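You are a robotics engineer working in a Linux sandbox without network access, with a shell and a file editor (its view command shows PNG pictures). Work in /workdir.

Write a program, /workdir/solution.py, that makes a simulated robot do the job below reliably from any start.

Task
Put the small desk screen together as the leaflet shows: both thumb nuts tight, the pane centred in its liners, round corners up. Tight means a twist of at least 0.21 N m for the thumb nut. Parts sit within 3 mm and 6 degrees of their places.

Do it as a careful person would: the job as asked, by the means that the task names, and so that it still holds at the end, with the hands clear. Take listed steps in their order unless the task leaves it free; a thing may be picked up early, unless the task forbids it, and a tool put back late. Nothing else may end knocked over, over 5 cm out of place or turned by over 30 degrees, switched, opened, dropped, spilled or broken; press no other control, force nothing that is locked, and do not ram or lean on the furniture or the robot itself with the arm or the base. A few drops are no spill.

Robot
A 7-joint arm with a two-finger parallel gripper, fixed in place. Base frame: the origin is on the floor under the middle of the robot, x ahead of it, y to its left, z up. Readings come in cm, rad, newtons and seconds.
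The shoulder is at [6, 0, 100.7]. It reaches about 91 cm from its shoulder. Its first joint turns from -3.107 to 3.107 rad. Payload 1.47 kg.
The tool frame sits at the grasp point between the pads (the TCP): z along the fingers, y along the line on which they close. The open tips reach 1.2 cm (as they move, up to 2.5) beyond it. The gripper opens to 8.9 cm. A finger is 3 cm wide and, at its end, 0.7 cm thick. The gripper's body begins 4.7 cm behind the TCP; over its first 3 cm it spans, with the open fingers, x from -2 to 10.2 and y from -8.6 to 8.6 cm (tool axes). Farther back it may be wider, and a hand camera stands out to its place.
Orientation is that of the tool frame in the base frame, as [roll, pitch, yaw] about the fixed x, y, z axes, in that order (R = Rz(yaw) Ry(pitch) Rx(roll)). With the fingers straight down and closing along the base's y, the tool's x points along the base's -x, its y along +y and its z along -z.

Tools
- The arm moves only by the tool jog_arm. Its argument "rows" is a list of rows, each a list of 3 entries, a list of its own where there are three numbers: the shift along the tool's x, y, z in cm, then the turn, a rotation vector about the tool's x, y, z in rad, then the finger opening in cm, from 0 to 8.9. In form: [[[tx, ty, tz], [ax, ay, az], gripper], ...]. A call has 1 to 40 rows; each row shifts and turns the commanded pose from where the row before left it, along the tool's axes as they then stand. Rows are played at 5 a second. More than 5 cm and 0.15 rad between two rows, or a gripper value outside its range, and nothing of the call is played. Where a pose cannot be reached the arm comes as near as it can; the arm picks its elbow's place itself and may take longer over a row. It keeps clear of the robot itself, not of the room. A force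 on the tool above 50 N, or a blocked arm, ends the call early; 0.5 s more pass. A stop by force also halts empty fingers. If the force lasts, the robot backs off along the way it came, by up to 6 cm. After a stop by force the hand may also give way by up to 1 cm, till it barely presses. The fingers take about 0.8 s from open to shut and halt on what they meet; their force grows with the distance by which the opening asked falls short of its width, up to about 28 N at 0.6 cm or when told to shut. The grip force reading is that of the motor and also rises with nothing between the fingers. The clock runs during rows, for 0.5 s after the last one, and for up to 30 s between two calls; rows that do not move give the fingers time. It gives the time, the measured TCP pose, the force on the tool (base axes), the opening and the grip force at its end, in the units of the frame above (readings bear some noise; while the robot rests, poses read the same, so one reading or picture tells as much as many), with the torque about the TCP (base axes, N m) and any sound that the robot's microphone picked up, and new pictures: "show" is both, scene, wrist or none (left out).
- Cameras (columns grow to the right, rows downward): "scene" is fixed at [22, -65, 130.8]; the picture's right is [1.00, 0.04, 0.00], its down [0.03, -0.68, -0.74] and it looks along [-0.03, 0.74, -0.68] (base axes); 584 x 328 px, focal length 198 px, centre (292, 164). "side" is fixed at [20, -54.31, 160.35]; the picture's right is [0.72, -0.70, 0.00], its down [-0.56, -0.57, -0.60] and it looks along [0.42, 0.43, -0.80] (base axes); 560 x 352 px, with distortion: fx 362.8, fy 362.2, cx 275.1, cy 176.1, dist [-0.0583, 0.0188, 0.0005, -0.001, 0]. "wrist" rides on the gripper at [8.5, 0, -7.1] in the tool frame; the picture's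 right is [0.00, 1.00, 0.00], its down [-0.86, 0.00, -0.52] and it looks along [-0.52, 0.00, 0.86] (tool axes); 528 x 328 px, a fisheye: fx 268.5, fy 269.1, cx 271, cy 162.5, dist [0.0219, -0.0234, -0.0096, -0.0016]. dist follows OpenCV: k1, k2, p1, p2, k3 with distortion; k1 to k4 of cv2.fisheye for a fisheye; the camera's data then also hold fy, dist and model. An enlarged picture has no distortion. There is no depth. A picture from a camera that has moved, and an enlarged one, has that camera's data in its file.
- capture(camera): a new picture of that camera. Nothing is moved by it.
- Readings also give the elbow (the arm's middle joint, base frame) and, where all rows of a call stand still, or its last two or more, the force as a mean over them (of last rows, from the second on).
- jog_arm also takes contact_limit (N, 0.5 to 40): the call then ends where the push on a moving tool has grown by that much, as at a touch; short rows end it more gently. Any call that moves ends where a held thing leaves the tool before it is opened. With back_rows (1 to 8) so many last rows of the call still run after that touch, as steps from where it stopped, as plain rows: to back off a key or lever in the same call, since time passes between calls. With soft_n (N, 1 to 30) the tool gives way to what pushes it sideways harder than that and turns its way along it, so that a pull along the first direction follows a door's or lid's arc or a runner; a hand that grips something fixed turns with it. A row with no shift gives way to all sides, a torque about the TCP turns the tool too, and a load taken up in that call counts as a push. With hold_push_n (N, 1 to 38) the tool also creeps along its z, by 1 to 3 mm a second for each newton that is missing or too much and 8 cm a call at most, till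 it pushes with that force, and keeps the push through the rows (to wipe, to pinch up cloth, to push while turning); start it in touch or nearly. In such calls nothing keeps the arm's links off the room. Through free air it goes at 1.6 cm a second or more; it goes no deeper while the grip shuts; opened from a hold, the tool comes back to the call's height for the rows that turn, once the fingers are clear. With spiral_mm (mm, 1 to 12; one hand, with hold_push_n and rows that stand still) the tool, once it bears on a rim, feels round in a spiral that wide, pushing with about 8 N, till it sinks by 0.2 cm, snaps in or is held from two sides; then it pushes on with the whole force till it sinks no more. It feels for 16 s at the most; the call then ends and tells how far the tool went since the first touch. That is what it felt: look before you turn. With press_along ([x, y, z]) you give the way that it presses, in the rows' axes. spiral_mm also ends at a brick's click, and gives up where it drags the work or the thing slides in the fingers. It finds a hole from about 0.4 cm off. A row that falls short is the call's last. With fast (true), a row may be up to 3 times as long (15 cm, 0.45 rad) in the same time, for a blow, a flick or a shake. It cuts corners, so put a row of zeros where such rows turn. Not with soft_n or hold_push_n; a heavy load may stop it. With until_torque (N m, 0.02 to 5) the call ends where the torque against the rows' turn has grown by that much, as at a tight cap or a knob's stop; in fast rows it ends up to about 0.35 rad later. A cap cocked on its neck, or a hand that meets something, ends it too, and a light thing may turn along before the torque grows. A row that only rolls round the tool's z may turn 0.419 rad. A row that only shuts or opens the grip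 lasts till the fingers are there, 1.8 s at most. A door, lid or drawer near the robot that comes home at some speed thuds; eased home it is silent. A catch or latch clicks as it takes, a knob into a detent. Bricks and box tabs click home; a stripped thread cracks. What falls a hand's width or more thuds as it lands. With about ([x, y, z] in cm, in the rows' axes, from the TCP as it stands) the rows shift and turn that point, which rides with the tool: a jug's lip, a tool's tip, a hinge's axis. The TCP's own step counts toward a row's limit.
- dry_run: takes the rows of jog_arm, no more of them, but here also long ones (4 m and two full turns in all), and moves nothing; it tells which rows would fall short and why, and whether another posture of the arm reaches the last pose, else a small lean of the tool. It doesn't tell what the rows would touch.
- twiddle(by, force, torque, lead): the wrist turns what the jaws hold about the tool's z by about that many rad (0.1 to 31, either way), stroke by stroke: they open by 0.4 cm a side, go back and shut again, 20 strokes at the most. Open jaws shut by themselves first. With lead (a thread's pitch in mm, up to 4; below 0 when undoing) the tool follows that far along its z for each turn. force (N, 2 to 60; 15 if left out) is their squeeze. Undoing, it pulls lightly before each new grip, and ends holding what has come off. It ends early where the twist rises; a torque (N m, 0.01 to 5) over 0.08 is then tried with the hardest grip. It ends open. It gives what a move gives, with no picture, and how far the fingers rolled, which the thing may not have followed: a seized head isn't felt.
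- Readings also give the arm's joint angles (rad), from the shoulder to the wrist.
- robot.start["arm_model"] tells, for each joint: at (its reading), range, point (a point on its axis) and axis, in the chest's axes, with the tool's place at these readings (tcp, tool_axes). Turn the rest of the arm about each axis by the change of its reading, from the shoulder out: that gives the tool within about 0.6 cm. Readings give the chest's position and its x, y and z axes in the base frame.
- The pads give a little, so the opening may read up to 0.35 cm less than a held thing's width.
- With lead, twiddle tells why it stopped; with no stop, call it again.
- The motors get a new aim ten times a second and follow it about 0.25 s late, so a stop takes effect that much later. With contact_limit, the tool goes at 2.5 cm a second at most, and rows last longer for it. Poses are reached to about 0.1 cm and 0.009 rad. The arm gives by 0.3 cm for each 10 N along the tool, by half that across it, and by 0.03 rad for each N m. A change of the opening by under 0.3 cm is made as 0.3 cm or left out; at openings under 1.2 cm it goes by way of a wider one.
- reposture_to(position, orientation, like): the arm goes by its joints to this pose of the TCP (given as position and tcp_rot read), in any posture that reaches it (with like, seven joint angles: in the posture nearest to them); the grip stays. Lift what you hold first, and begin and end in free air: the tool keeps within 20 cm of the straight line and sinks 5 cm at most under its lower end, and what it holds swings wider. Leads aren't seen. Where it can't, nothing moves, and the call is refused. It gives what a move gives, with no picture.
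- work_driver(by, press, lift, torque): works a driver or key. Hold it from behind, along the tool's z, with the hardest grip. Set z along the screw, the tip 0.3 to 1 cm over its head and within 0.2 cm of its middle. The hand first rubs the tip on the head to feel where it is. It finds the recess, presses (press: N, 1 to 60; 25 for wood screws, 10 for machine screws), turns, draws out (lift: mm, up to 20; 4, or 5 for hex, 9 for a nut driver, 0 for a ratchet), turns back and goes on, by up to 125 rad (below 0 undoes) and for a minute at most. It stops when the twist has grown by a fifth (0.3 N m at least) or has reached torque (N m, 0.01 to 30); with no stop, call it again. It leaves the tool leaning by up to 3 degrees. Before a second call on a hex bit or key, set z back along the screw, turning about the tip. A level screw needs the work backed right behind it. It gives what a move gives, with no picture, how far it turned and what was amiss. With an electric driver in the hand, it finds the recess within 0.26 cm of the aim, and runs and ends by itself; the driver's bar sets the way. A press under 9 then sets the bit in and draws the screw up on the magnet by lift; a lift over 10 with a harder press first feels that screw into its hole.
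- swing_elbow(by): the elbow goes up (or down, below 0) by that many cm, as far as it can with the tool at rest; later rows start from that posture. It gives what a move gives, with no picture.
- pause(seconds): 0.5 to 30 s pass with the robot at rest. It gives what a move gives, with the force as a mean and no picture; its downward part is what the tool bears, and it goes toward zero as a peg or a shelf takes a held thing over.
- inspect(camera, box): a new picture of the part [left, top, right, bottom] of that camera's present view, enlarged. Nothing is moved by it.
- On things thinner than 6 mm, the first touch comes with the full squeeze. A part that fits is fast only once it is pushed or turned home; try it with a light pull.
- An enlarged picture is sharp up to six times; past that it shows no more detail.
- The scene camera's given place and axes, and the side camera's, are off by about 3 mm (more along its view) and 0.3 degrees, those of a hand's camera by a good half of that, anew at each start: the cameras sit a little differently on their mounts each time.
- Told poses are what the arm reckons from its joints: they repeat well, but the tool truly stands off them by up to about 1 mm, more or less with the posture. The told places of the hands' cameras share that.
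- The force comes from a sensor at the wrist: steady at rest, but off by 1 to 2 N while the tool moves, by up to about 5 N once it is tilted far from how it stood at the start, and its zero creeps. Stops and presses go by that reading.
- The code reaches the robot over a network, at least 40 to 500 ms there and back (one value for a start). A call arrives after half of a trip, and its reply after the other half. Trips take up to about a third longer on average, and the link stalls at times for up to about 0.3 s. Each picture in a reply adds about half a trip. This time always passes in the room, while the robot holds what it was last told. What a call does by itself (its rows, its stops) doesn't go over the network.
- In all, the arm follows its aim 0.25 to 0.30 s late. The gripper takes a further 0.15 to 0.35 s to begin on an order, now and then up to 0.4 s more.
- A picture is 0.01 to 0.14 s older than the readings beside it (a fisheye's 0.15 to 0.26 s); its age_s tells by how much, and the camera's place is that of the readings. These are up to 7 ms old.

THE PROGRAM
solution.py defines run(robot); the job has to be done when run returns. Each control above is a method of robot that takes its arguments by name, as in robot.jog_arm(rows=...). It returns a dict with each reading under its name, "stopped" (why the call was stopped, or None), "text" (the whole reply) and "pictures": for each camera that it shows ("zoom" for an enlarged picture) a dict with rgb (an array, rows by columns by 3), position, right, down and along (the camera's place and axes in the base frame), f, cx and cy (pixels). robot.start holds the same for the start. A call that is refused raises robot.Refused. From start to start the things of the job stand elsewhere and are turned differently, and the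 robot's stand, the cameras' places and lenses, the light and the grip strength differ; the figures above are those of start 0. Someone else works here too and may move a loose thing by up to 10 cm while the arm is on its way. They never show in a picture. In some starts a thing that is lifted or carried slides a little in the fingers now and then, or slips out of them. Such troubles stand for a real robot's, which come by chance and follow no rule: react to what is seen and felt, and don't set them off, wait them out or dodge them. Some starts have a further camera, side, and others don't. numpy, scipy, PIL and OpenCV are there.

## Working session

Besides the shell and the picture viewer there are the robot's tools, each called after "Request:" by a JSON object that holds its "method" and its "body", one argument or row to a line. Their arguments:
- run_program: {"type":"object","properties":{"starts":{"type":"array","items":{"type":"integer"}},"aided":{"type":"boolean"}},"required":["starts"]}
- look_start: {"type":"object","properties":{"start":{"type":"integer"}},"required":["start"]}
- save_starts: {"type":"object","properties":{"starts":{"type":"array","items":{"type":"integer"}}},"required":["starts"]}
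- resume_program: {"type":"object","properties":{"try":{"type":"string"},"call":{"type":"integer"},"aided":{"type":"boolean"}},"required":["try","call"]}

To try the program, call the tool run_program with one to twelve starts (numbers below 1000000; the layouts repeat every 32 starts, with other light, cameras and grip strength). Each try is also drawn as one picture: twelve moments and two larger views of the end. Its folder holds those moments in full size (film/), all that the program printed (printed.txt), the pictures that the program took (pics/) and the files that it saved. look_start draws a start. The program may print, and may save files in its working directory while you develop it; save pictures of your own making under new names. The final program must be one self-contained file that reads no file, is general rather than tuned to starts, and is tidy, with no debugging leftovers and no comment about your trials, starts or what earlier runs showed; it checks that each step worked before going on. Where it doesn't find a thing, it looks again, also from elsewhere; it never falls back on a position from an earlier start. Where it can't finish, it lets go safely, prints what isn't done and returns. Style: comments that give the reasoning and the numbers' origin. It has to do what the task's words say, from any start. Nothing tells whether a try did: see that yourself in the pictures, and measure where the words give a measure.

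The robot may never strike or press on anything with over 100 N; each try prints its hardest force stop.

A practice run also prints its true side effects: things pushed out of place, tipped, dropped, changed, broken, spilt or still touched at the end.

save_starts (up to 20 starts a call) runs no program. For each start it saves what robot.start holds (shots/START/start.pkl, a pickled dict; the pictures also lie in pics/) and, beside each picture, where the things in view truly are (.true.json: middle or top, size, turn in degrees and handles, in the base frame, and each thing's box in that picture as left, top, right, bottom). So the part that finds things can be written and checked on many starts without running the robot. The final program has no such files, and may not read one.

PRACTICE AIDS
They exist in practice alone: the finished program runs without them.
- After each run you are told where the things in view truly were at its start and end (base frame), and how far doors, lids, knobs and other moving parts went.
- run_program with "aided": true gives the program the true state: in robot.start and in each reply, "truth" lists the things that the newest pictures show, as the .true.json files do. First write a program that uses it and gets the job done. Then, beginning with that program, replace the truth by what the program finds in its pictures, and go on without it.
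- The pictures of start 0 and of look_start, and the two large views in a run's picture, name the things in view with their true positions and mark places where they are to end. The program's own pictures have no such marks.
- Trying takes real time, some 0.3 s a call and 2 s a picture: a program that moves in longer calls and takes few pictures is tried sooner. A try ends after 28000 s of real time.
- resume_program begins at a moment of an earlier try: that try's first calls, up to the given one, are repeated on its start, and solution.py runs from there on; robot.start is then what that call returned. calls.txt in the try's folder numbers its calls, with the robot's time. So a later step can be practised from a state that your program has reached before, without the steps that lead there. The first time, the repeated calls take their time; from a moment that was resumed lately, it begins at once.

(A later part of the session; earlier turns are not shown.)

```bash
cd /workdir && cat src/e_job.py
```

```text
# ------------------------------------------------------------------ the job

# How a part can shift (cm) and turn (rad) in the fingers, in the tool's axes. The flat pads let it
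# turn about their closing line alone, which runs through the point PADS.
HELD = np.array([0.5, 0.03, 0.5, 0.008, 0.15, 0.008])
PADS = (0, 0, 1.5)
# What each part measures between the pads, where it is taken.
WIDTH = {CLAMP: 3.3, NUT: 2.8, LINER: 2.2, PANE: 0.6}
# The small parts' weights (N). The wrist's sensor tells them to about 0.7 N.
WEIGHT = {CLAMP: 1.6, NUT: 0.8, LINER: 0.3}
# A liner's home in its clamp, and the pane's on the plate.
POCKET = pose((0, SLOT_Y, SLOT_FLOOR))
PANE_HOME = pose((0, STUD_Y + SLOT_Y, PLATE_TOP + SLOT_FLOOR + LINER_FLOOR))
# Fingertips at the height LIPS on a liner stay 0.2 cm over the clamp when it is home. That is a weak
# hold, so it is taken deeper by PROUD, and let go that much early; it slides the rest by itself.
LIPS, PROUD = CLAMP_TOP - SLOT_FLOOR + 0.2, 0.8
# The studs are M8, of 1.25 mm pitch, and a nut comes to rest on one 0.75 cm above the flange.
THREAD, PITCH = 0.75, 0.125
TIGHT = 0.21  # N m, as the task says
# Where a part meets a rim it is tried on these rings round its place, across a slot first. Their step
# is about a part's play in its place, and the last is as wide as a measure can be off.
HOPS = [hop for k in (1, 2, 3) for hop in sorted(circle(0.1 * k, 0, n=4 * k), key=lambda hop: abs(hop[0]))]
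# Where a fallen part is taken to be turned up: (point, bearing of the closing line, width), in its frame.
HANDLES = {CLAMP: [((0, SLOT_Y, 2.4), 0, 3.3), ((0, SLOT_Y, 3.2), QUARTER, 3.6)],
           NUT: [((0, 0, z), a, 2.8) for z in (0.6, 1.1) for a in np.arange(12) * np.pi / 12],
           LINER: [((0, 0, 3.4), 0, 2.2), ((0, 0, 4.0), QUARTER, 1.9), ((0, 0, 1.0), 0, 2.2),
                   ((0, 0, 0.6), QUARTER, 1.35)]}


def pinch(shape, G):
    """What a shape measures between the pads, 3 cm wide, with the tool at G in its frame."""
    x, y, z = carry(inv(G), shape.points).T
    return 2 * abs(y[(abs(x) < 1.5) & (abs(z) < 2.4)]).max(initial=0)


def repeats(T, others, within):
    """How many of the poses lie `within` cm of T and are turned much as it is."""
    return sum(norm((T - other)[:3, 3]) < within and norm(rotvec(inv(T) @ other)) < 0.3 for other in others)


class Hand:
    """Takes parts, puts them down and knows how they sit in the fingers."""

    def __init__(self, arm, scene):
        self.arm, self.scene = arm, scene
        self.width = 0.0
        self.source = None  # the tool's pose when it took the held part
        self.tried = []  # its poses that are not to be chosen again
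        self.laid = []  # the poses in which fallen parts were put down

    @property
    def hold(self):
        """The tool's pose in the frame of the part that it holds."""
        return self.scene.load.pose

    def fit_hold(self, picture, slide=0.0, freedom=1.0):
        """The held part's fit, as far as `slide` below where it should hang: its share and the hold."""
        shape, hold, tool = self.scene.load.shape, self.hold, self.arm.tool
        loose, pitch = HELD * (freedom, 1, freedom, 1, freedom, 1), freedom * min(0.3 + slide / 4, 1)
        T, axes = tool @ inv(hold), abs(hold[:3, :3])
        slack = np.r_[axes @ loose[:3], axes @ loose[3:]]
        starts = [raised(swung(T, carry(tool, PADS), tool[:3, 1] * angle), -drop)
                  for drop in np.arange(0, slide + 0.01) for angle in grid([[1]], [pitch], 0.05)[:, 0]]
        fit = locate(PINCHED_LINER if shape is LINER else shape, starts, [picture],
                     grid(T[:3, :3].T, 1.8 * slack[:3], 0.15), 0.15, slack, 5, carry(hold, PADS))
        show('held', picture, (shape, fit))  # DEV
        return fit.share, inv(fit.pose) @ tool

    def check_hold(self):
        """Measures how the part sits in the fingers: it may have slid or turned between them."""
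        arm, load = self.arm, self.scene.load
        if load.shape is PANE:
            self.check_pane_hold()
            return
        T = arm.tool @ inv(load.pose)
        picture = arm.picture(load.shape.frame(T, 1.2))
        share, hold = self.fit_hold(picture)
        if load.shape is LINER:
            # Black between dark fingers, it shows few edges: only a clear change is believed.
            kept, _ = self.fit_hold(picture, freedom=0.05)
            if share < kept + 0.12:
                share, hold = max(share, kept), load.pose
        if share < VERY_SURE:
            slide = SLIDE[load.shape]
            share_slid, hold_slid = self.fit_hold(arm.picture(load.shape.frame(T, 1.2 + slide)), slide)
            if share_slid > share + 0.12:
                share, hold = share_slid, hold_slid
        if share < POSSIBLE:
            raise Trouble("the %s is not seen in the fingers" % load.shape.name)
        change = inv(load.pose) @ hold  # DEV
        log('   in hand change', change[:3, 3], np.degrees(rotvec(change)))  # DEV
        load.pose = hold

    def check_pane_hold(self):
        """Of the pane, the camera sees only the top edge, whose apparent width tells its height.

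        That is tried step by step, and of equal fits the one with the least slide is believed.
        """
        arm, load = self.arm, self.scene.load
        if arm.width < WIDTH[PANE] / 2:
            raise Trouble("the pane is not in the fingers")
        picture = arm.picture(carry(arm.tool, box(-4, 9, -4, 4, -1, 3)))
        # This edge runs in front of the fingers, so they are not blanked out.
        picture.mask[:] = 1
        fits = {drop: refine(PANE, raised(arm.tool @ inv(load.pose), -drop), [picture],
                             (0.01, 0.03, 0.01, 0.001, 0.001, 0.008), pivot=carry(load.pose, PADS))
                for drop in np.arange(-0.9, SLIDE[PANE], 0.15)}
        fit = fits[max(fits, key=lambda drop: fits[drop].share - 0.15 * abs(drop))]
        show('held', picture, (PANE, fit))  # DEV
        log('   in hand change', (inv(fit.pose) @ arm.tool - load.pose)[:3, 3])  # DEV
        if fit.share > VERY_SURE:
            load.pose = inv(fit.pose) @ arm.tool

    def take(self, shape, T, G, width):
        """Comes down on the part at T, with the tool at G in the part's frame, and shuts the fingers."""
        arm, tool = self.arm, T @ G
        self.tried.append(tool)
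        # As nearly straight down as it can while the pads stay parallel to the part's faces.
        way = UP - tool[2, 1] * tool[:3, 1]
        arm.move(pose(way * (arm.aim[2, 3] - tool[2, 3]) / way[2]) @ tool)
        with contextlib.suppress(Trouble):
            arm.move(tool, guard=6)
        # A touch in the last millimetres is that of the tips on what the part lies on.
        if norm((arm.tool - tool)[:3, 3]) > 0.35:
            raise Trouble("the fingers met something on the way to the %s" % shape.name)
        arm.grip(0)
        # The flat pads set the part square to the hand and midway between them.
        hold = G @ pose((inv(tool) @ arm.tool)[:3, 3] * (1, 0, 1))
        self.width, self.source, self.scene.load = width, arm.tool, Thing(shape, hold)
        # The pads give by up to 0.35 cm.
        if abs(arm.width - width) > 0.4:
            self.let_go(0)
            raise Trouble("the %s is not between the fingers" % shape.name)
        self.tried.pop()

    def pick_up(self, shape, T, G, width):
        """Takes a small part and lifts it by 1 cm. If it weighs too much, something else is caught with it."""
        arm, unloaded = self.arm, self.arm.force[2]
        self.take(shape, T, G, width)
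        arm.rise(1.0, guard=12)
        log('   weight', shape.name, unloaded - arm.force[2])  # DEV
        if unloaded - arm.force[2] > WEIGHT[shape] + 1.5:
            self.tried.append(T @ G)
            arm.move(self.source)
            self.let_go(0)
            raise Trouble("something else is caught with the %s" % shape.name)

    def strain(self, tool, opening, thing=None):
        """How ill a pose suits to take `thing` or put a part down. Less than 0.6 cm of room counts
        most, then that it failed before; the last joint's ends of travel count least."""
        return (2 * max(0, 0.6 - self.scene.room(tool, opening, thing)) + 0.4 * repeats(tool, self.tried, 0.5)
                + 0.3 * (not self.scene.in_front(tool)) + 0.05 * abs(np.cos(self.arm.wind(tool) / 2)))

    def let_go(self, rise):
        arm, scene = self.arm, self.scene
        if not scene.placed:
            scene.last_place[scene.load.shape] = carry(arm.tool @ inv(self.hold), scene.load.shape.middle)
        scene.load = None
        arm.grip(max(self.width, arm.width) + 1.0)
        arm.rise(rise)

    def set_down(self, tool):
        """Lowers the held part, with the tool at about that pose, until it rests, and lets go."""
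        arm = self.arm
        with contextlib.suppress(Trouble):
            self.scene.travel(arm.within_reach(raised(tool, 1.5 + SLIDE[self.scene.load.shape]), 0.3))
        arm.feel(max(0, arm.aim[2, 3] - tool[2, 3]) + 1, 4)
        self.let_go(7)

    def put_back(self):
        """Brings the held part back: the pane into its rack, any other to a free spot."""
        scene, shape = self.scene, self.scene.load.shape
        if shape is not PANE:
            self.arm.unwind()
        self.arm.rise(5, guard=20)
        if shape is PANE:
            # The rack's slots are 3 cm deep.
            self.swing(self.source)
            self.lower(scene.pane.pose, 3, 1.3, gap=1.2)
            self.let_go(7)
            return
        scene.survey_tray()
        rest = shape.lying(rotvec(self.source @ inv(self.hold)))
        options = [(drawback + self.strain(T @ self.hold, OPEN), T @ self.hold)
                   for drawback, T in scene.free_poses(shape, [rest]) if self.arm.reaches(T @ self.hold, 7)]
        # Its old place is the last resort, as something else may lie there by now.
        self.set_down(min(options, key=lambda option: option[0], default=(0, self.source))[1])

    def fetch(self, shape, grasps, clear):
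        """Takes a loose part. `grasps` are (cost, tool pose in the part's frame) pairs.

        The hand stops `clear` above it for a last look, as someone may have moved it.
        """
        arm, scene = self.arm, self.scene
        opening = WIDTH[shape] + 1.2
        for _ in range(5):
            things = scene.loose_ones(shape)
            options = [(cost + self.strain(thing.pose @ G, opening, thing), thing, G)
                       for thing in things for cost, G in grasps if arm.reaches(thing.pose @ G, clear + 1)]
            _, thing, G = min(options, key=lambda option: option[0], default=(0, things[0], None))
            # One that has fallen over goes first, as does one that no grasp gets at.
            if lean(things[0].pose) > 0.25:
                self.turn_up(things[0])
            elif G is None or scene.room(thing.pose @ G, opening, thing) < -0.15:
                self.turn_up(thing)
            else:
                break
        else:
            raise Trouble("the %s cannot be stood up within reach" % shape.name)
        arm.opening = opening
        scene.travel(raised(thing.pose @ G, clear))
        picture = scene.picture(shape.frame(thing.pose, 1.5))
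        starts = turned(shape, thing.pose, [0] if shape is NUT else [-0.1, 0, 0.1])
        fit = locate(shape, starts, [picture], grid(picture.sight_axes(thing.pose), (1, 1, 0.5), 0.2), 0.2,
                     (1, 1, 0.1, 0.004, 0.004, 0.001 if shape is NUT else 0.2))
        if fit.share < SURE:
            fit = tilt_to_fit(shape, thing.pose, [picture], 0.15)
        show(shape.name, picture, (shape, fit))  # DEV
        scene.forget(thing)
        if fit.share < SURE or lean(fit.pose) > 0.35:
            raise Trouble("the %s is not where it was seen" % shape.name)
        self.pick_up(shape, fit.pose, G, WIDTH[shape])

    def turn_up(self, thing):
        """Stands a part up on a free spot; where that takes two moves, this is the first."""
        arm, scene, shape = self.arm, self.scene, thing.shape
        scene.forget(thing)
        G, goal = self.plan_turn(thing)
        log('   turn up', ps(thing.pose), 'tool', ps(thing.pose @ G), '->', ps(goal @ G))  # DEV
        arm.opening = pinch(shape, G) + 1.4
        scene.travel(arm.within_reach(raised(thing.pose @ G, 5), 0.4))
        self.pick_up(shape, thing.pose, G, pinch(shape, G))
        arm.rise(shape.radius + 1, guard=12)
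        self.laid.append(goal)
        self.set_down(goal @ G)

    def plan_turn(self, thing):
        """A grasp for a fallen part and a pose to put it down in, turned about the closing line.

        The hand can't lie flat on the desk, so it leans one way to take the part and the other way to
        put it down. Best is a grasp that leans little and has the handle deep between the pads.
        """
        arm, shape = self.arm, thing.shape

        def over_floor(T, G, width, fall=0.0):
            floor = lowest(shape, T) - fall
            return (lowest(fingers(width), T @ G) > floor + 0.2 and lowest(BODY, T @ G) > floor + 1.2
                    and abs((T @ G)[2, 1]) < 0.6)

        def cost(T, G):
            """The hand leans best across the arm: along it, it needs more reach or a stretched wrist."""
            tool = T @ G
            if not arm.reaches(tool, 6):
                return np.inf
            along = tool[:2, 2] @ (np.cos(arm.bearing(tool)), np.sin(arm.bearing(tool)))
            return self.strain(tool, pinch(shape, G) + 1.4) + 0.5 * abs(along) + abs(tool[2, 1])

        def plan(rest):
            goals = self.scene.free_poses(shape, turned(shape, rest, np.arange(8) * np.pi / 4))
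            options = []
            for (point, bearing, width), side, tilt, aside, depth in itertools.product(
                    HANDLES[shape], (QUARTER, -QUARTER), np.arange(0, FULL, 0.07), (-0.9, 0, 0.9), (0.3, 0.6, 1)):
                G = grasp(point, bearing + side, width, tilt) @ pose((aside, 0, depth))
                # The nut is so low that a leaning finger meets the desk first, and it falls the rest.
                if (over_floor(thing.pose, G, width) and over_floor(rest, G, width, 1.2 * (shape is NUT))
                        and pinch(shape, G) < width + 1):
                    steep = max((T @ G)[2, 2] for T in (thing.pose, rest))
                    options.append((cost(thing.pose, G) + 1.5 * steep - min(depth, 1.5 - abs(aside)), G))
            for total, G in sorted(options, key=lambda option: option[0])[:12]:
                # Where a part was laid before and still needs turning, it is not laid so again.
                costs = [cost(T, G) + drawback + repeats(T, self.laid, 6) for drawback, T in goals]
                if total + min(costs, default=np.inf) < np.inf:
                    return self.scene.room(thing.pose @ G, pinch(shape, G) + 1.4), G, goals[np.argmin(costs)][1]
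            return None

        # Upright if there is room for that grasp, else any other way first; failing that, the least cramped.
< truncated lines 279-461 >
...e.share > LIKELY)
        if not roll:
            return True
        # Lifted clear of the rib, it is turned about the stud toward its low side, less each time.
        self.take_again(home, WIDTH[CLAMP] + 1.8)
        turn = -np.sign(roll) * 0.02 * 0.7 ** (self.scene.placed.mends - 1)
        arm.rise(0.5, guard=12)
        arm.move(swung(arm.aim, home[:3, 3], UP * turn), guard=10)
        arm.feel(1.5, 5)
        self.scene.placed.pose = home @ pose(turn=UP * turn)
        self.hand.let_go(0)
        return False

    # ---- 2: a thumb nut on each stud

    def put_nut(self, seat):
        scene, hand = self.scene, self.hand
        # Down to the collar; in a tight spot higher up, or with the pads off its middle.
        hand.fetch(NUT, [(t + 0.4 * (z + abs(x)), pose(turn=UP * side) @ grasp((x, 0, z + t), 0, WIDTH[NUT], t))
                         for side in np.arange(12) * np.pi / 6 for t in (0, 0.1, 0.2)
                         for x, z in ((0, 0.35), (0, 0.8), (-0.8, 0.35), (0.8, 0.35))], 3.5)
        clamp = scene.plate @ seat
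        # The nut is round, so the hand is free to turn its camera to the robot's side, off the leaflet.
        side = -QUARTER if clamp[0, 1] > 0 else QUARTER
        scene.load.pose = pose(turn=UP * (side - np.arctan2(hand.hold[1, 0], hand.hold[0, 0]))) @ hand.hold
        pictures = hand.two_views(raised(clamp @ hand.hold, 7.2), 3, carry(clamp, box(-3.5, 3.5, -3, 3, 0, 2.5)))
        clamp = measure(CLAMP, clamp, pictures, UP)
        for picture in pictures:
            picture.blockers.append((CLAMP, raised(clamp, -0.25)))
        stud = measure(STUD, clamp, pictures, 2 * UP, span=0.15, turn=0.001)
        hand.lower(raised(stud, FLANGE + THREAD), STUD_TOP - FLANGE - THREAD, 0.3)
        self.release(raised(stud, FLANGE))

    def check_nut(self, _):
        """Turns the nut until it is tight, and looks that it is down on the flange."""
        placed = self.scene.placed
        clamp = (CLAMP, raised(placed.pose, -FLANGE - 0.25))
        placed.pose[:2, 3] = self.fit_placed(clamp)[:2, 3]
        tight = self.screw_down()
        self.fit_placed(clamp)
        # One picture tells a height to 0.3 cm at worst, and a crossed thread jams within two turns.
        if tight and placed.height < THREAD - 2.5 * PITCH:
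            return True
        # One that spins without going down never took the thread; one that jams is undone by a turn.
        self.require(tight or placed.height < THREAD - 0.15)
        if tight:
            self.twiddle(-FULL, 2 * TIGHT)
        return False

    def screw_down(self):
        """True once the twist has risen to TIGHT, within twice the turns that the thread needs.

        It goes stroke by stroke, so that each begins on the stud's axis, at the nut's height, and with
        the camera on the robot's side.
        """
        stroke = 1.8
        needed = THREAD / PITCH * FULL / stroke
        for count in range(int(2 * needed)):
            # A tenth more to be safe, unless that is never reached: a grip of 20 N slips at about 0.25 N m.
            torque = TIGHT * (1.1 if count < 1.5 * needed else 1)
            stopped = self.twiddle(stroke, torque)
            if stopped and "twist" not in stopped:
                raise Trouble("the nut was not turned: %s" % stopped)
            if stopped:
                # Once more: a grip across the knurl's corners brings a twist of its own.
                self.twiddle(stroke, torque)
                return True
        return False

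    def twiddle(self, angle, torque):
        """Turns the nut by its disc, and tells why that ended early, if it did."""
        arm, placed = self.arm, self.scene.placed
        base = placed.pose[:3, 3] + UP * min(placed.height, THREAD)
        # The stroke lies next to the nearer end of the last joint's travel, 0.3 rad short of it.
        wind = 2.1 if arm.wind(arm.tool) < np.pi else FULL - 0.3
        tool = grasp(base + 0.7 * UP, arm.bearing(placed.pose) + np.pi + wind, WIDTH[NUT])
        tool = arm.leaning(tool, base, 0)
        arm.opening = WIDTH[NUT] + 1
        if norm((tool - arm.aim)[:3, 3]) > 1.5:
            self.scene.travel(tool, wind)
        else:
            arm.move(tool, wind=wind)
        # A firm squeeze: pads that slip on the knurl would hide the rising twist.
        reply = arm.note(self.robot.twiddle(by=angle, lead=np.sign(angle) * 10 * PITCH, force=25, torque=torque))
        arm.aim = arm.tool.copy()
        placed.height = max(0.0, placed.height - angle / FULL * PITCH)
        return reply["stopped"]

    # ---- 3: a liner in each clamp

    def put_liner(self, seat):
        arm, scene, hand = self.arm, self.scene, self.hand
        clamp = scene.plate @ seat
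        # By its ends, with the camera on the robot's side; leaning only if the reach needs it.
        side = -QUARTER if clamp[0, 1] > 0 else QUARTER
        tilt = next((t for t in np.arange(0, 0.4, 0.02)
                     if arm.reaches(clamp @ POCKET @ grasp((0, 0, LIPS), side, WIDTH[LINER], t), 3.5)), 0.4)
        # The pads are 1.2 cm wider than the liner, so in a tight spot they can sit off its middle.
        hand.fetch(LINER, [(t - tilt + 0.3 * abs(y), grasp((0, y, LIPS - PROUD + 1.3 * t), way, WIDTH[LINER], t))
                           for way in (-QUARTER, QUARTER) for t in tilt + np.arange(0, 0.2, 0.04)
                           for y in (0, -0.8, 0.8)], 4)
        if hand.hold[1, 0] * side < 0:
            scene.load.pose = pose(turn=UP * np.pi) @ hand.hold
        entry = CLAMP_TOP - SLOT_FLOOR
        pictures = hand.two_views(raised(clamp @ POCKET @ hand.hold, entry + SLIDE[LINER] + 0.8), 3.2,
                                  carry(clamp, box(-2.5, 2.5, 2, 8.5, 1, 7)), [(NUT, raised(clamp, FLANGE))])
        clamp = measure(CLAMP, clamp, pictures, (0, SLOT_Y, 6))
        home = raised(hand.lower(raised(clamp @ POCKET, PROUD), entry - PROUD, 0.4), -PROUD)
        scene.load.pose = raised(hand.hold, LIPS - lowest(fingers(WIDTH[LINER]), hand.hold))
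        self.release(home)

    def check_liner(self, _):
        """A liner that still stands proud is taken by its lips and pushed home."""
        placed = self.scene.placed
        self.fit_placed((CLAMP, placed.pose @ inv(POCKET)))
        # Once it has been pushed, what seems to be left is more likely the measure's error.
        if placed.height < (0.3 if placed.mends else 0.22):
            return True
        self.take_again(raised(placed.pose, placed.height), WIDTH[LINER] + 1.2)
        self.arm.feel(placed.height + 0.8, 15)
        self.hand.let_go(0)
        return False

    # ---- 4: the pane into the liners

    def plan_pane(self, T):
        """A grasp for the pane, which stands at T, and the way round in which it goes onto the plate.

        It is taken by the middle of its top edge, as deep as the hand's body allows. Where the reach needs
        it the hand leans along the edge, away from its bulky camera side; at 0.8 rad the tips still hold 2.5 cm.
        """
        arm, options = self.arm, []
        for tilt, side, way in itertools.product(np.arange(0, 0.81, 0.04), (0, np.pi), (0, np.pi)):
            depth = min(lowest(BODY, grasp((0, 0, 0), 0, WIDTH[PANE], -tilt)) - 1.2, 5.0)
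            # The pads' middle, 2 cm above the tips, stays over the centre of gravity.
            G = grasp((2 * np.tan(tilt) * np.cos(side), 0, PANE_TOP - depth), side, WIDTH[PANE], -tilt)
            seat = PANE_HOME @ pose(turn=UP * way)
            ends = [T @ G, self.scene.plate @ seat @ G]
            short = max(0, 1 - min(arm.spare(raised(tool, 5.5)) for tool in ends))
            # Reach counts most, then an upright hand, then a short turn well within the last joint's range.
            winds = np.array([arm.wind(tool) for tool in ends])
            options.append((2 * short + tilt + 0.05 * (np.ptp(winds) + abs(winds - np.pi).max()), G, seat))
        return min(options, key=lambda option: option[0])[1:]

    def fetch_pane(self):
        """Lifts the pane out of its rack, and returns its seat on the plate."""
        arm, scene = self.arm, self.scene
        T = scene.find_again(PANE, scene.pane.pose)
        scene.pane = Thing(PANE, T)
        G, seat = self.plan_pane(T)
        # A last look from just above it and a little to one side, where the camera sees its face.
        arm.opening = 3.5
        hover = raised(T @ G, PANE_TOP + 1 - lowest(fingers(3.5), G))
        scene.travel(arm.within_reach(max((hover @ pose((0, y, 0)) for y in (-2.5, 2.5)), key=arm.spare), 0.4))
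        picture = scene.picture()
        fit = locate(PANE, turned(PANE, T, (-0.02, 0, 0.02)), [picture], grid([T[:3, 1]], [0.6], 0.2), 0.2,
                     (0.03, 0.5, 0.1, 0.02, 0.004, 0.03))
        show('pane_near', picture, (PANE, fit))  # DEV
        log('   vs expected', ps(inv(T) @ fit.pose), 'tilt', np.degrees(np.pi - lean(G)))  # DEV
        if fit.share < LIKELY:
            raise Trouble("the pane is not where it was")
        scene.pane = Thing(PANE, fit.pose)
        self.hand.take(PANE, fit.pose, G, WIDTH[PANE])
        # Out of the slots, and on past the grasp's depth: if it slips, it stays in the rack.
        arm.move(raised(arm.aim, 4.5), guard=15)
        arm.rise(4)
        return seat

    def put_pane(self, _):
        scene, hand = self.scene, self.hand
        seat = self.fetch_pane()
        holders = joined("pair of clamps", scene.mounted)
        hand.swing(scene.plate @ seat @ hand.hold)
        pictures = hand.two_views(self.arm.aim, 4.5, holders.frame(scene.plate, 1))
        scene.plate = measure(holders, scene.plate, pictures, carry(PANE_HOME, 3 * UP))
        # The wide gap allows for a pane that hangs a few degrees askew, which the camera can't see.
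        home = hand.lower(scene.plate @ seat, LINER_TOP - LINER_FLOOR, 1.3, gap=1.2)
        self.arm.feel(1.5, 7)
        scene.pane = Thing(PANE, home)
        self.release(home, 7)

    def check_pane(self, _):
        """Measures the pane against the plate in one picture from the side, and centres it if need be."""
        arm, scene, home = self.arm, self.scene, self.scene.placed.pose
        scene.view(carry(home, 5 * UP), 36, scene.facing(home), 0.8)
        picture = scene.picture(np.vstack([PANE.frame(home, 2), PLATE.frame(scene.plate, 1)]),
                                [(joined("holders", scene.mounted), scene.plate)])
        fit = locate(PANE, [home], [picture], grid(home[:3, [0, 2]].T, (3, 1), 0.3), 0.3,
                     (3, 0.2, 0.5, 0.02, 0.03, 0.01))
        show('pane_in', picture, (PANE, fit))  # DEV
        self.require(fit.share > SURE)
        picture.blockers[0] = (PANE, fit.pose)
        plate = measure(scene.assembly(), scene.plate, [picture], PANE_HOME[:3, 3])
        off = inv(home) @ scene.plate @ inv(plate) @ fit.pose
        log('   PANE off', ps(off), np.degrees(rotvec(off)))  # DEV
        # Sideways, half of the 0.3 cm that is allowed; the other half is for the error of this measure.
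        # In height that error is larger, and counts for more once the pane has been pushed down anew.
        if abs(off[0, 3]) < 0.15 and off[2, 3] + STUD_X * abs(off[2, 0]) < (0.45 if scene.placed.mends else 0.3):
            return True
        self.take_again(home @ pose((off[0, 3] / 2, 0, 0)), 3.5)
        arm.rise(0.6, guard=15)
        arm.move(pose(-off[0, 3] * home[:3, 0]) @ arm.aim, guard=10)
        arm.feel(1.6 + max(0, off[2, 3]), 8 + 2 * scene.placed.mends)
        self.hand.let_go(7)
        return False

    # ---- the whole

    def empty_hand(self):
        """Puts a part that is still held back, and lifts the open hand."""
        arm, scene, hand = self.arm, self.scene, self.hand
        if scene.load and (scene.placed or arm.grip(0) < 0.3):
            hand.let_go(0)
        if scene.load:
            hand.put_back()
        # In a cramped posture even this may fall short; the next travel unwinds the arm.
        with contextlib.suppress(Trouble):
            arm.grip(arm.width + 1)
            arm.rise(6)

    def recover(self):
        """Gets back to a known state: an empty hand, and the plate and the tray seen anew."""
        scene = self.scene
        self.empty_hand()
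        before, scene.plate = scene.plate, scene.find_again(scene.assembly(), scene.plate)
        if scene.placed and norm((scene.plate - before)[:3, 3]) > 0.4:
            scene.placed.pose = scene.plate @ inv(before) @ scene.placed.pose
        if not scene.placed and len(scene.mounted) < 3 * len(SEATS):
            scene.survey_tray()

    def carry_out(self, put, check, seat):
        """Does one step until its check is passed."""
        trouble, tries = None, 10
        while tries > 0:
            tries -= 1
            try:
                if trouble:
                    self.recover()
                    trouble = None
                if not self.scene.placed:
                    put(seat)
                if check(seat):
                    self.scene.placed = None
                    return
            except Trouble as error:
                print("Trouble: %s." % error)
                log(self.arm.reply['text'].replace('\n', ' | '))  # DEV
                trouble = error
                # A search of the whole desk is worth one repeat, no more.
                tries -= 4 * isinstance(error, Lost)
        raise trouble or Trouble("the part could not be made to sit right")

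    def steps(self):
        """(name, put, check, seat, what is then mounted on the seat) in the leaflet's order."""
        kinds = ((self.put_clamp, self.check_clamp, CLAMP, np.eye(4)),
                 (self.put_nut, self.check_nut, NUT, pose(UP * FLANGE)),
                 (self.put_liner, self.check_liner, LINER, POCKET))
        return [("%s %d" % (shape.name, k + 1), put, check, seat, [(shape, seat @ place)])
                for put, check, shape, place in kinds for k, seat in enumerate(self.scene.seats)
                ] + [("pane", self.put_pane, self.check_pane, None, [])]

    def stop_safely(self):
        arm = self.arm
        try:
            self.empty_hand()
        except (Trouble, self.robot.Refused):
            # The part can't be brought back: it is lowered until it rests, and left there.
            if self.scene.load:
                arm.feel(15, 5)
            arm.grip(OPEN)
            arm.rise(8)


def run(robot):
    job = Job(robot)
    steps = job.steps()
    try:
        job.scene.survey()
        steps = job.steps()
        steps = dev_stage(job, steps)  # DEV
        while steps:
            _, put, check, seat, mounted = steps[0]
            job.carry_out(put, check, seat)
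            job.scene.mounted += mounted
            steps.pop(0)
        print("The screen is put together.")
    except (Trouble, robot.Refused) as error:
        print("Stopped: %s. Not done: %s." % (error, ", ".join(step[0] for step in steps)))
        with contextlib.suppress(Trouble, robot.Refused):
            job.stop_safely()
```

```bash
cd /workdir && sed -n 15,70p runs/041_start164/log.txt | cut -c1-260
```

```text
FIT 10 liner liner [60.14, 28.46, 75.12] yaw 72.9 lean 0.0 share 0.83
  #19 jog_ n=4 {'contact_limit': 8} t=61.1 p=[72.79, 22.58, 84.78] F=[0.1, 0.2, 0.2] T=[-0.02, 0.01, 0.0] w=4.48 g=0.2 q3,7=0.3,-0.0,-2.8 
FIT 11 clamp clamp [67.34, 22.78, 75.34] yaw -92.2 lean 0.2 share 0.92
  #22 jog_ n=14 {'contact_limit': 6} t=67.5 p=[72.82, 22.5, 78.77] F=[0.3, 0.3, 0.2] T=[-0.03, 0.05, 0.0] w=4.48 g=0.0 q3,7=0.3,-0.0,-2.7 
  #24 jog_ n=3 {'contact_limit': 12} t=71.3 p=[72.82, 22.5, 79.74] F=[0.2, 0.1, -1.5] T=[-0.01, 0.01, 0.0] w=3.31 g=28.4 q3,7=0.3,-0.0,-2.7 
   weight clamp 1.7
   carry at 4
DROPPED clamp row 7 of 15 near [58.7, -7.63, 84.09] yaw -112.6 lean 0.1
  #27 paus n=0 {'seconds': 1.5} t=79.1 p=[63.78, -9.83, 87.54] F=[0.2, 0.2, 0.1] T=[-0.02, 0.02, -0.01] w=4.28 g=0.1 q3,7=-0.0,-0.2,-3.0 ['mean force: [0.13, 0.18, 0.1]']
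   TRUTH {'name': 'screen clamp', 'centre': [70.1, 31.7, 78.6], 'size': [3.4, 9.4, 6.4], 'yaw': -81.0, 'tilt': 0, 'foot_top_z': [75.4, 81.8]}
   TRUTH {'name': 'clamp liner', 'centre': [60.0, 33.4, 77.6], 'size': [2.2, 1.9, 4.5], 'yaw': -75.0, 'tilt': 0, 'foot_top_z': [75.4, 79.9]}
   TRUTH {'name': 'screen clamp', 'centre': [67.3, -0.3, 80.5], 'size': [3.4, 9.4, 6.4], 'yaw': -120.0, 'tilt': 20, 'foot_top_z': [75.8, 85.3]}
   TRUTH {'name': 'clamp liner', 'centre': [60.3, 28.4, 77.6], 'size': [2.2, 1.9, 4.5], 'yaw': -107.0, 'tilt': 0, 'foot_top_z': [75.4, 79.9]}
Trouble: forced drop.
t: 82.2 | position: [63.78, -9.83, 87.53] | tcp_rot: [-3.14, 0.08, 2.745] | wrist_force: [0.1, 0.2, 0.2] | mean force: [0.11, 0.2, 0.1] | wrist_torque: [-0.01, 0.02, -0.02] | width: 0.0 | grip_force: 22.7 | joint angles: [-0.012, 0.428, -0.173, 1.773, 0.068, 0
FIT 12 foot plate foot plate [62.98, -9.71, 75.17] yaw -116.9 lean 0.0 share 0.76
FIT 13 foot plate foot plate [63.09, -9.62, 75.03] yaw -116.9 lean 0.0 share 0.78
FIT 14 foot plate foot plate [63.01, -9.74, 75.17] yaw -116.9 lean 0.0 share 0.76
FIT 15 foot plate foot plate [63.05, -9.55, 75.03] yaw -116.9 lean 0.0 share 0.80
FIT 16 foot plate foot plate [62.95, -9.75, 75.12] yaw -116.9 lean 0.0 share 0.75
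FIT 17 foot plate foot plate [39.12, -81.47, 75.21] yaw 89.8 lean 0.0 share 0.55
FIT 18 foot plate foot plate [62.92, -9.59, 75.14] yaw -116.8 lean 0.0 share 0.83
FIT 19 foot plate foot plate [63.01, -9.78, 75.17] yaw -117.0 lean 0.1 share 0.77
FIT 20 foot plate foot plate [63.13, -9.61, 75.12] yaw -116.9 lean 0.1 share 0.79
FIT 21 foot plate foot plate [63.01, -9.67, 75.15] yaw -116.8 lean 0.1 share 0.76
FIT 22 foot plate foot plate [74.15, 80.06, 75.22] yaw -90.2 lean 0.1 share 0.55
FIT 23 foot plate foot plate [77.3, -75.88, 75.18] yaw -22.7 lean 0.0 share 0.45
FIT 24 foot plate foot plate [63.04, -9.81, 75.04] yaw -117.0 lean 0.0 share 0.83
FIT 25 foot plate foot plate [62.99, -9.72, 75.19] yaw -116.9 lean 0.0 share 0.78
FIT 26 foot plate foot plate [71.15, 7.74, 75.2] yaw -178.6 lean 0.0 share 0.55
Trouble: not found: foot plate.
t: 209.9 | position: [39.22, 41.97, 106.36] | tcp_rot: [-3.141, -0.543, 0.897] | wrist_force: [-0.2, -0.1, -0.1] | wrist_torque: [0.03, -0.04, -0.01] | width: 8.87 | grip_force: 0.1 | joint angles: [0.236, -0.227, 0.628, 2.169, 0.237, 0.623, -0.164] | elbow: [
FIT 27 foot plate foot plate [63.02, -9.73, 75.17] yaw -116.9 lean 0.0 share 0.78
FIT 28 tray tray [66.83, 26.03, 74.11] yaw 92.9 lean 0.0 share 0.98
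FIT 29 clamp clamp [66.83, 31.16, 75.38] yaw -81.3 lean 0.0 share 0.92
FIT 29 clamp clamp [78.36, 33.01, 75.2] yaw 99.0 lean 0.1 share 0.69
FIT 30 thumb nut thumb nut [60.5, 22.93, 75.39] yaw -0.0 lean 0.0 share 0.95
FIT 30 thumb nut thumb nut [60.78, 17.74, 75.41] yaw 0.2 lean 0.0 share 0.89
FIT 31 liner liner [59.93, 33.46, 75.21] yaw 105.8 lean 0.1 share 0.85
FIT 31 liner liner [60.16, 28.44, 75.14] yaw 72.9 lean 0.1 share 0.83
FIT 32 examine clamp [57.63, -12.8, 83.83] yaw 145.2 lean 100.0 share 0.42
FIT 33 examine clamp [57.63, -12.8, 83.83] yaw 145.2 lean 100.0 share 0.42
FIT 34 hunt clamp [75.79, 1.15, 75.18] yaw 115.3 lean 1.9 share 0.35
FIT 34 hunt clamp [65.67, 0.45, 75.22] yaw -100.8 lean 1.9 share 0.30
FIT 35 hunt clamp [69.71, -3.39, 84.45] yaw 42.0 lean 97.3 share 0.48
FIT 35 hunt clamp [62.62, 0.99, 76.96] yaw 72.8 lean 136.8 share 0.42
FIT 36 hunt clamp [76.59, 12.12, 75.3] yaw -92.8 lean 2.4 share 0.40
FIT 36 hunt clamp [79.99, 27.45, 75.65] yaw 1.3 lean 3.4 share 0.21
FIT 37 hunt clamp [79.18, 33.22, 83.75] yaw 177.7 lean 104.3 share 0.38
FIT 37 hunt clamp [76.35, 27.46, 76.79] yaw 3.7 lean 94.6 share 0.30
FIT 38 hunt clamp [75.19, 2.76, 75.16] yaw 127.2 lean 3.6 share 0.37
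FIT 38 hunt clamp [78.34, -3.66, 75.32] yaw 62.8 lean 0.6 share 0.23
FIT 39 hunt clamp [64.31, 0.25, 83.59] yaw -108.4 lean 99.0 share 0.49
FIT 39 hunt clamp [60.65, 0.58, 76.83] yaw 81.7 lean 136.8 share 0.39
FIT 40 hunt clamp [78.55, -2.66, 75.4] yaw -2.4 lean 1.4 share 0.46
FIT 41 hunt clamp [78.5, 2.31, 83.35] yaw -7.5 lean 101.5 share 0.74
```

```bash
cd /workdir && sed -n 275,465p src/e_job.py
```

```text
                    return self.scene.room(thing.pose @ G, pinch(shape, G) + 1.4), G, goals[np.argmin(costs)][1]
            return None

        # Upright if there is room for that grasp, else any other way first; failing that, the least cramped.
        plans = []
        for rest, _ in RESTS[shape]:
            plans += filter(None, [plan(rest)])
            if plans and plans[-1][0] > -0.15:
                break
        if not plans:
            raise Trouble("the fallen %s cannot be turned up" % shape.name)
        return max(plans, key=lambda plan: plan[0])[1:]

    def swing(self, goal):
        """Carries the pane to above `goal`, so far in front of the leaflet that its ends can swing round."""
        arm = self.arm
        # The liners stand 8.2 cm over the desk, and the rack less.
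        height = DESK + 9 + SLIDE[PANE] + self.hold[2, 3]
        ends = [arm.within_reach(raised(T, height - T[2, 3]), 0.8) for T in (arm.aim, goal)]
        front = self.scene.backdrop - PANE_HALF - 1
        arm.move(ends[1], via=[pose((min(0, front - T[0, 3]), 0, 0)) @ T for T in ends])

    def two_views(self, hover, aside, points, blockers=()):
        """Pictures of a place from both sides of a hovering pose, with the hand turned as it will
        be when it puts the part in: the camera's error is then the same for part and place."""
        pictures = []
        for side in (1, -1):
            T = self.arm.within_reach(hover @ pose((0, side * aside, 0)), 0.4)
            if pictures:
                self.arm.move(T)
            else:
                self.scene.travel(T)
            pictures.append(self.scene.picture(points, blockers))
        return pictures

    def lower(self, home, entry, within, gap=0.6):
        """Puts the held part in at `home`, or a hop beside it, and returns the place where it went in.

        It begins to engage `entry` above its home, and is lined up `gap` above that. It counts as in
        once it meets firm ground `within` cm of its height there.
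        """
        arm, places, deepest = self.arm, [home], np.inf
        for _ in HOPS:
            place = places.pop(0)
            # Anew each time: a touch on a rim can turn the part between the pads.
            self.check_hold()
            goal = arm.leaning(place @ self.hold, place[:3, 3], entry + gap + 0.25)
            arm.move(arm.within_reach(raised(goal, max(arm.aim[2, 3] - goal[2, 3], entry + gap)), 0.3))
            arm.settle(raised(goal, entry + gap), inv(self.hold)[:3, 3])
            left = self.sink(goal, entry)
            if 0.4 < left < within:
                # The hand also gets lower while the part only gives way between the pads.
                self.check_hold()
                left = (arm.tool @ inv(self.hold))[2, 3] - place[2, 3]
            log('  HOP', (inv(home) @ place)[:2, 3], 'left', left)  # DEV
            if left < within:
                return place
            if left < deepest - 0.25:
                # It got past one rim and has met the next: the search goes on from here.
                places, deepest = [place @ pose(hop) for hop in HOPS], left
            arm.rise(max(gap, entry + gap - left), guard=20)
        raise Trouble("the %s does not go in" % self.scene.load.shape.name)

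    def sink(self, goal, entry):
        """Feels the tool down to `goal` for as long as it gains, and returns the height that is left."""
        arm = self.arm
        # 4 N finds a rim gently. Farther in there is friction to overcome, most of all on the rubber.
        firm = 12 if self.scene.load.shape in (LINER, PANE) else 6
        before, left = np.inf, arm.tool[2, 3] - goal[2, 3]
        while left > 0.2 and before - left > 0.12:
            arm.feel(left + 0.5, 4 if left > entry - 0.8 else firm)
            before, left = left, arm.tool[2, 3] - goal[2, 3]
            log('TOUCH left', left, arm.force)  # DEV
        return left


def fit_near(shape, T, pictures, pivot, span=0.6, turn=0.03):
    """The fit of a thing that should stand within `span` cm and `turn` rad of T."""
    fit = locate(shape, [T], pictures, grid(np.eye(3), (span, span, min(span, 0.31)), 0.15), 0.15,
                 (span, span, 0.3, 0.004, 0.004, turn), pivot=pivot)
    for picture in pictures: show('at_' + shape.name, picture, (shape, fit))  # DEV
    log('   vs expected', ps(inv(T) @ fit.pose))  # DEV
    return fit


def measure(shape, T, pictures, pivot, **spread):
    """The pose from that fit, if the thing is still there."""
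    fit = fit_near(shape, T, pictures, pivot, **spread)
    if fit.share < POSSIBLE:
        raise Trouble("the %s is not where it was" % shape.name)
    return fit.pose


class Placed(Thing):
    """A part that was put in: its pose is its home, `hold` the grasp that put it there."""

    def __init__(self, shape, home, hold):
        super().__init__(shape, home)
        self.hold, self.mends = hold, 0
        self.height = 0.0  # how far it still has to go down


class Job:
    """The leaflet's steps. Each has a `put` that brings the part in, and a `check` that tells
    whether it sits right, and mends what it can if it doesn't."""

    def __init__(self, robot):
        self.robot = robot
        self.arm = Arm(robot)
        self.scene = Scene(self.arm)
        self.hand = Hand(self.arm, self.scene)

    def release(self, home, rise=0):
        self.scene.placed = Placed(self.scene.load.shape, home, self.hand.hold)
        self.hand.let_go(rise)

    def look_at_placed(self, height, blockers=()):
        """A picture of the placed part from `height` above the pose in which the hand left it."""
        arm, placed = self.arm, self.scene.placed
        arm.opening = WIDTH[placed.shape] + 1
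        tool = placed.pose @ placed.hold
        if norm((tool - arm.aim)[:2, 3]) < 1.5:
            arm.rise(tool[2, 3] + height - arm.aim[2, 3])
        else:
            self.scene.travel(arm.within_reach(raised(tool, height), 0.4))
        return self.scene.picture(placed.shape.frame(placed.pose, 1.5), blockers)

    def fit_placed(self, blocker):
        """Looks at the placed part beside `blocker`, and notes its place and its height over its home."""
        placed = self.scene.placed
        shape, home = placed.shape, placed.pose
        picture = self.look_at_placed(3.5, [blocker])
        span, turn = (0.61, 0.001) if shape is NUT else (0.46, 0.05)
        fit = locate(shape, [raised(home, h) for h in np.arange(-0.15, 1.6, 0.15)], [picture],
                     grid(LEVEL, (span, span), 0.15), 0.15, (0.3, 0.3, 1, 0.02, 0.02, turn))
        show('placed', picture, (shape, fit))  # DEV
        log('   PLACED off', ps(inv(home) @ fit.pose))  # DEV
        self.require(fit.share > 0.6)
        placed.height = max(0.0, fit.pose[2, 3] - home[2, 3])
        return fit.pose

    def require(self, in_place):
        """A placed part that isn't in its place counts as a loose one again, to be looked for."""
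        if not in_place:
            placed, self.scene.placed = self.scene.placed, None
            self.scene.last_place[placed.shape] = placed.middle
            raise Trouble("the %s is not in its place" % placed.shape.name)

    def take_again(self, T, opening):
        """Takes the placed part, which stands at T, as it was held before."""
        arm, placed = self.arm, self.scene.placed
        placed.mends += 1
        arm.grip(opening)
        tool = arm.leaning(T @ placed.hold, T[:3, 3], 1)
        if norm((tool - arm.aim)[:2, 3]) > 2:
            self.scene.travel(arm.within_reach(raised(tool, 6), 0.4))
        self.hand.take(placed.shape, T, inv(T) @ tool, WIDTH[placed.shape])

    # ---- 1: a clamp over each stud, between the ribs

    def put_clamp(self, seat):
        arm, scene, hand = self.arm, self.scene, self.hand
        # By the block under the slot, with the camera over the hole; leaning only if the reach needs it.
        grasps = [(abs(t), grasp((0, 5.7, 0.9 + 1.2 * abs(t)), -QUARTER, WIDTH[CLAMP], t))
                  for t in np.arange(-0.2, 0.5, 0.02)]
        hand.fetch(CLAMP, [g for g in grasps if arm.reaches(scene.plate @ seat @ g[1], 3.7)], 6)
        place = scene.plate @ seat
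        hover = raised(place @ hand.hold, STUD_TOP + SLIDE[CLAMP] + 0.8)
        pictures = hand.two_views(hover, 3.5, carry(place, box(-4, 4, -3, 9, 0, 3)))
        scene.plate = measure(PLATE, scene.plate, pictures, carry(seat, 2 * UP))
        # With 1 cm of the stud in its hole, it slides the rest of the way by itself.
        self.release(hand.lower(scene.plate @ seat, STUD_TOP, 1.2))

    def check_clamp(self, seat):
        """The ribs leave the clamp 0.15 cm a side. With one edge on a rib it is rolled by 0.08 rad."""
        arm, home = self.arm, self.scene.placed.pose
        picture = self.look_at_placed(6.5)
        shifts = grid(picture.sight_axes(home), (0.31, 0.31, 0.5), 0.15)
        fits = {roll: locate(CLAMP, [home @ pose(UP * 1.7 * abs(roll), (0, roll, 0))], [picture], shifts, 0.15,
                             (0.3, 0.3, 0.3, 0.01, 0.01, 0.03)) for roll in (0, -0.08, 0.08)}
        roll = max(fits, key=lambda roll: fits[roll].share)
        show('placed', picture, (CLAMP, fits[roll]))  # DEV
        log('   rolls', {r: round(f.share, 2) for r, f in fits.items()})  # DEV
        log('   PLACED off', ps(inv(home) @ fits[roll].pose))  # DEV
        picture.blockers.append((CLAMP, fits[roll].pose))
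        plate = fit_near(PLATE, self.scene.plate, [picture], carry(seat, 2 * UP))
        self.require(fits[roll].share > 0.6 and plate.share > LIKELY)
        if not roll:
            return True
        # Lifted clear of the rib, it is turned about the stud toward its low side, less each time.
        self.take_again(home, WIDTH[CLAMP] + 1.8)
```

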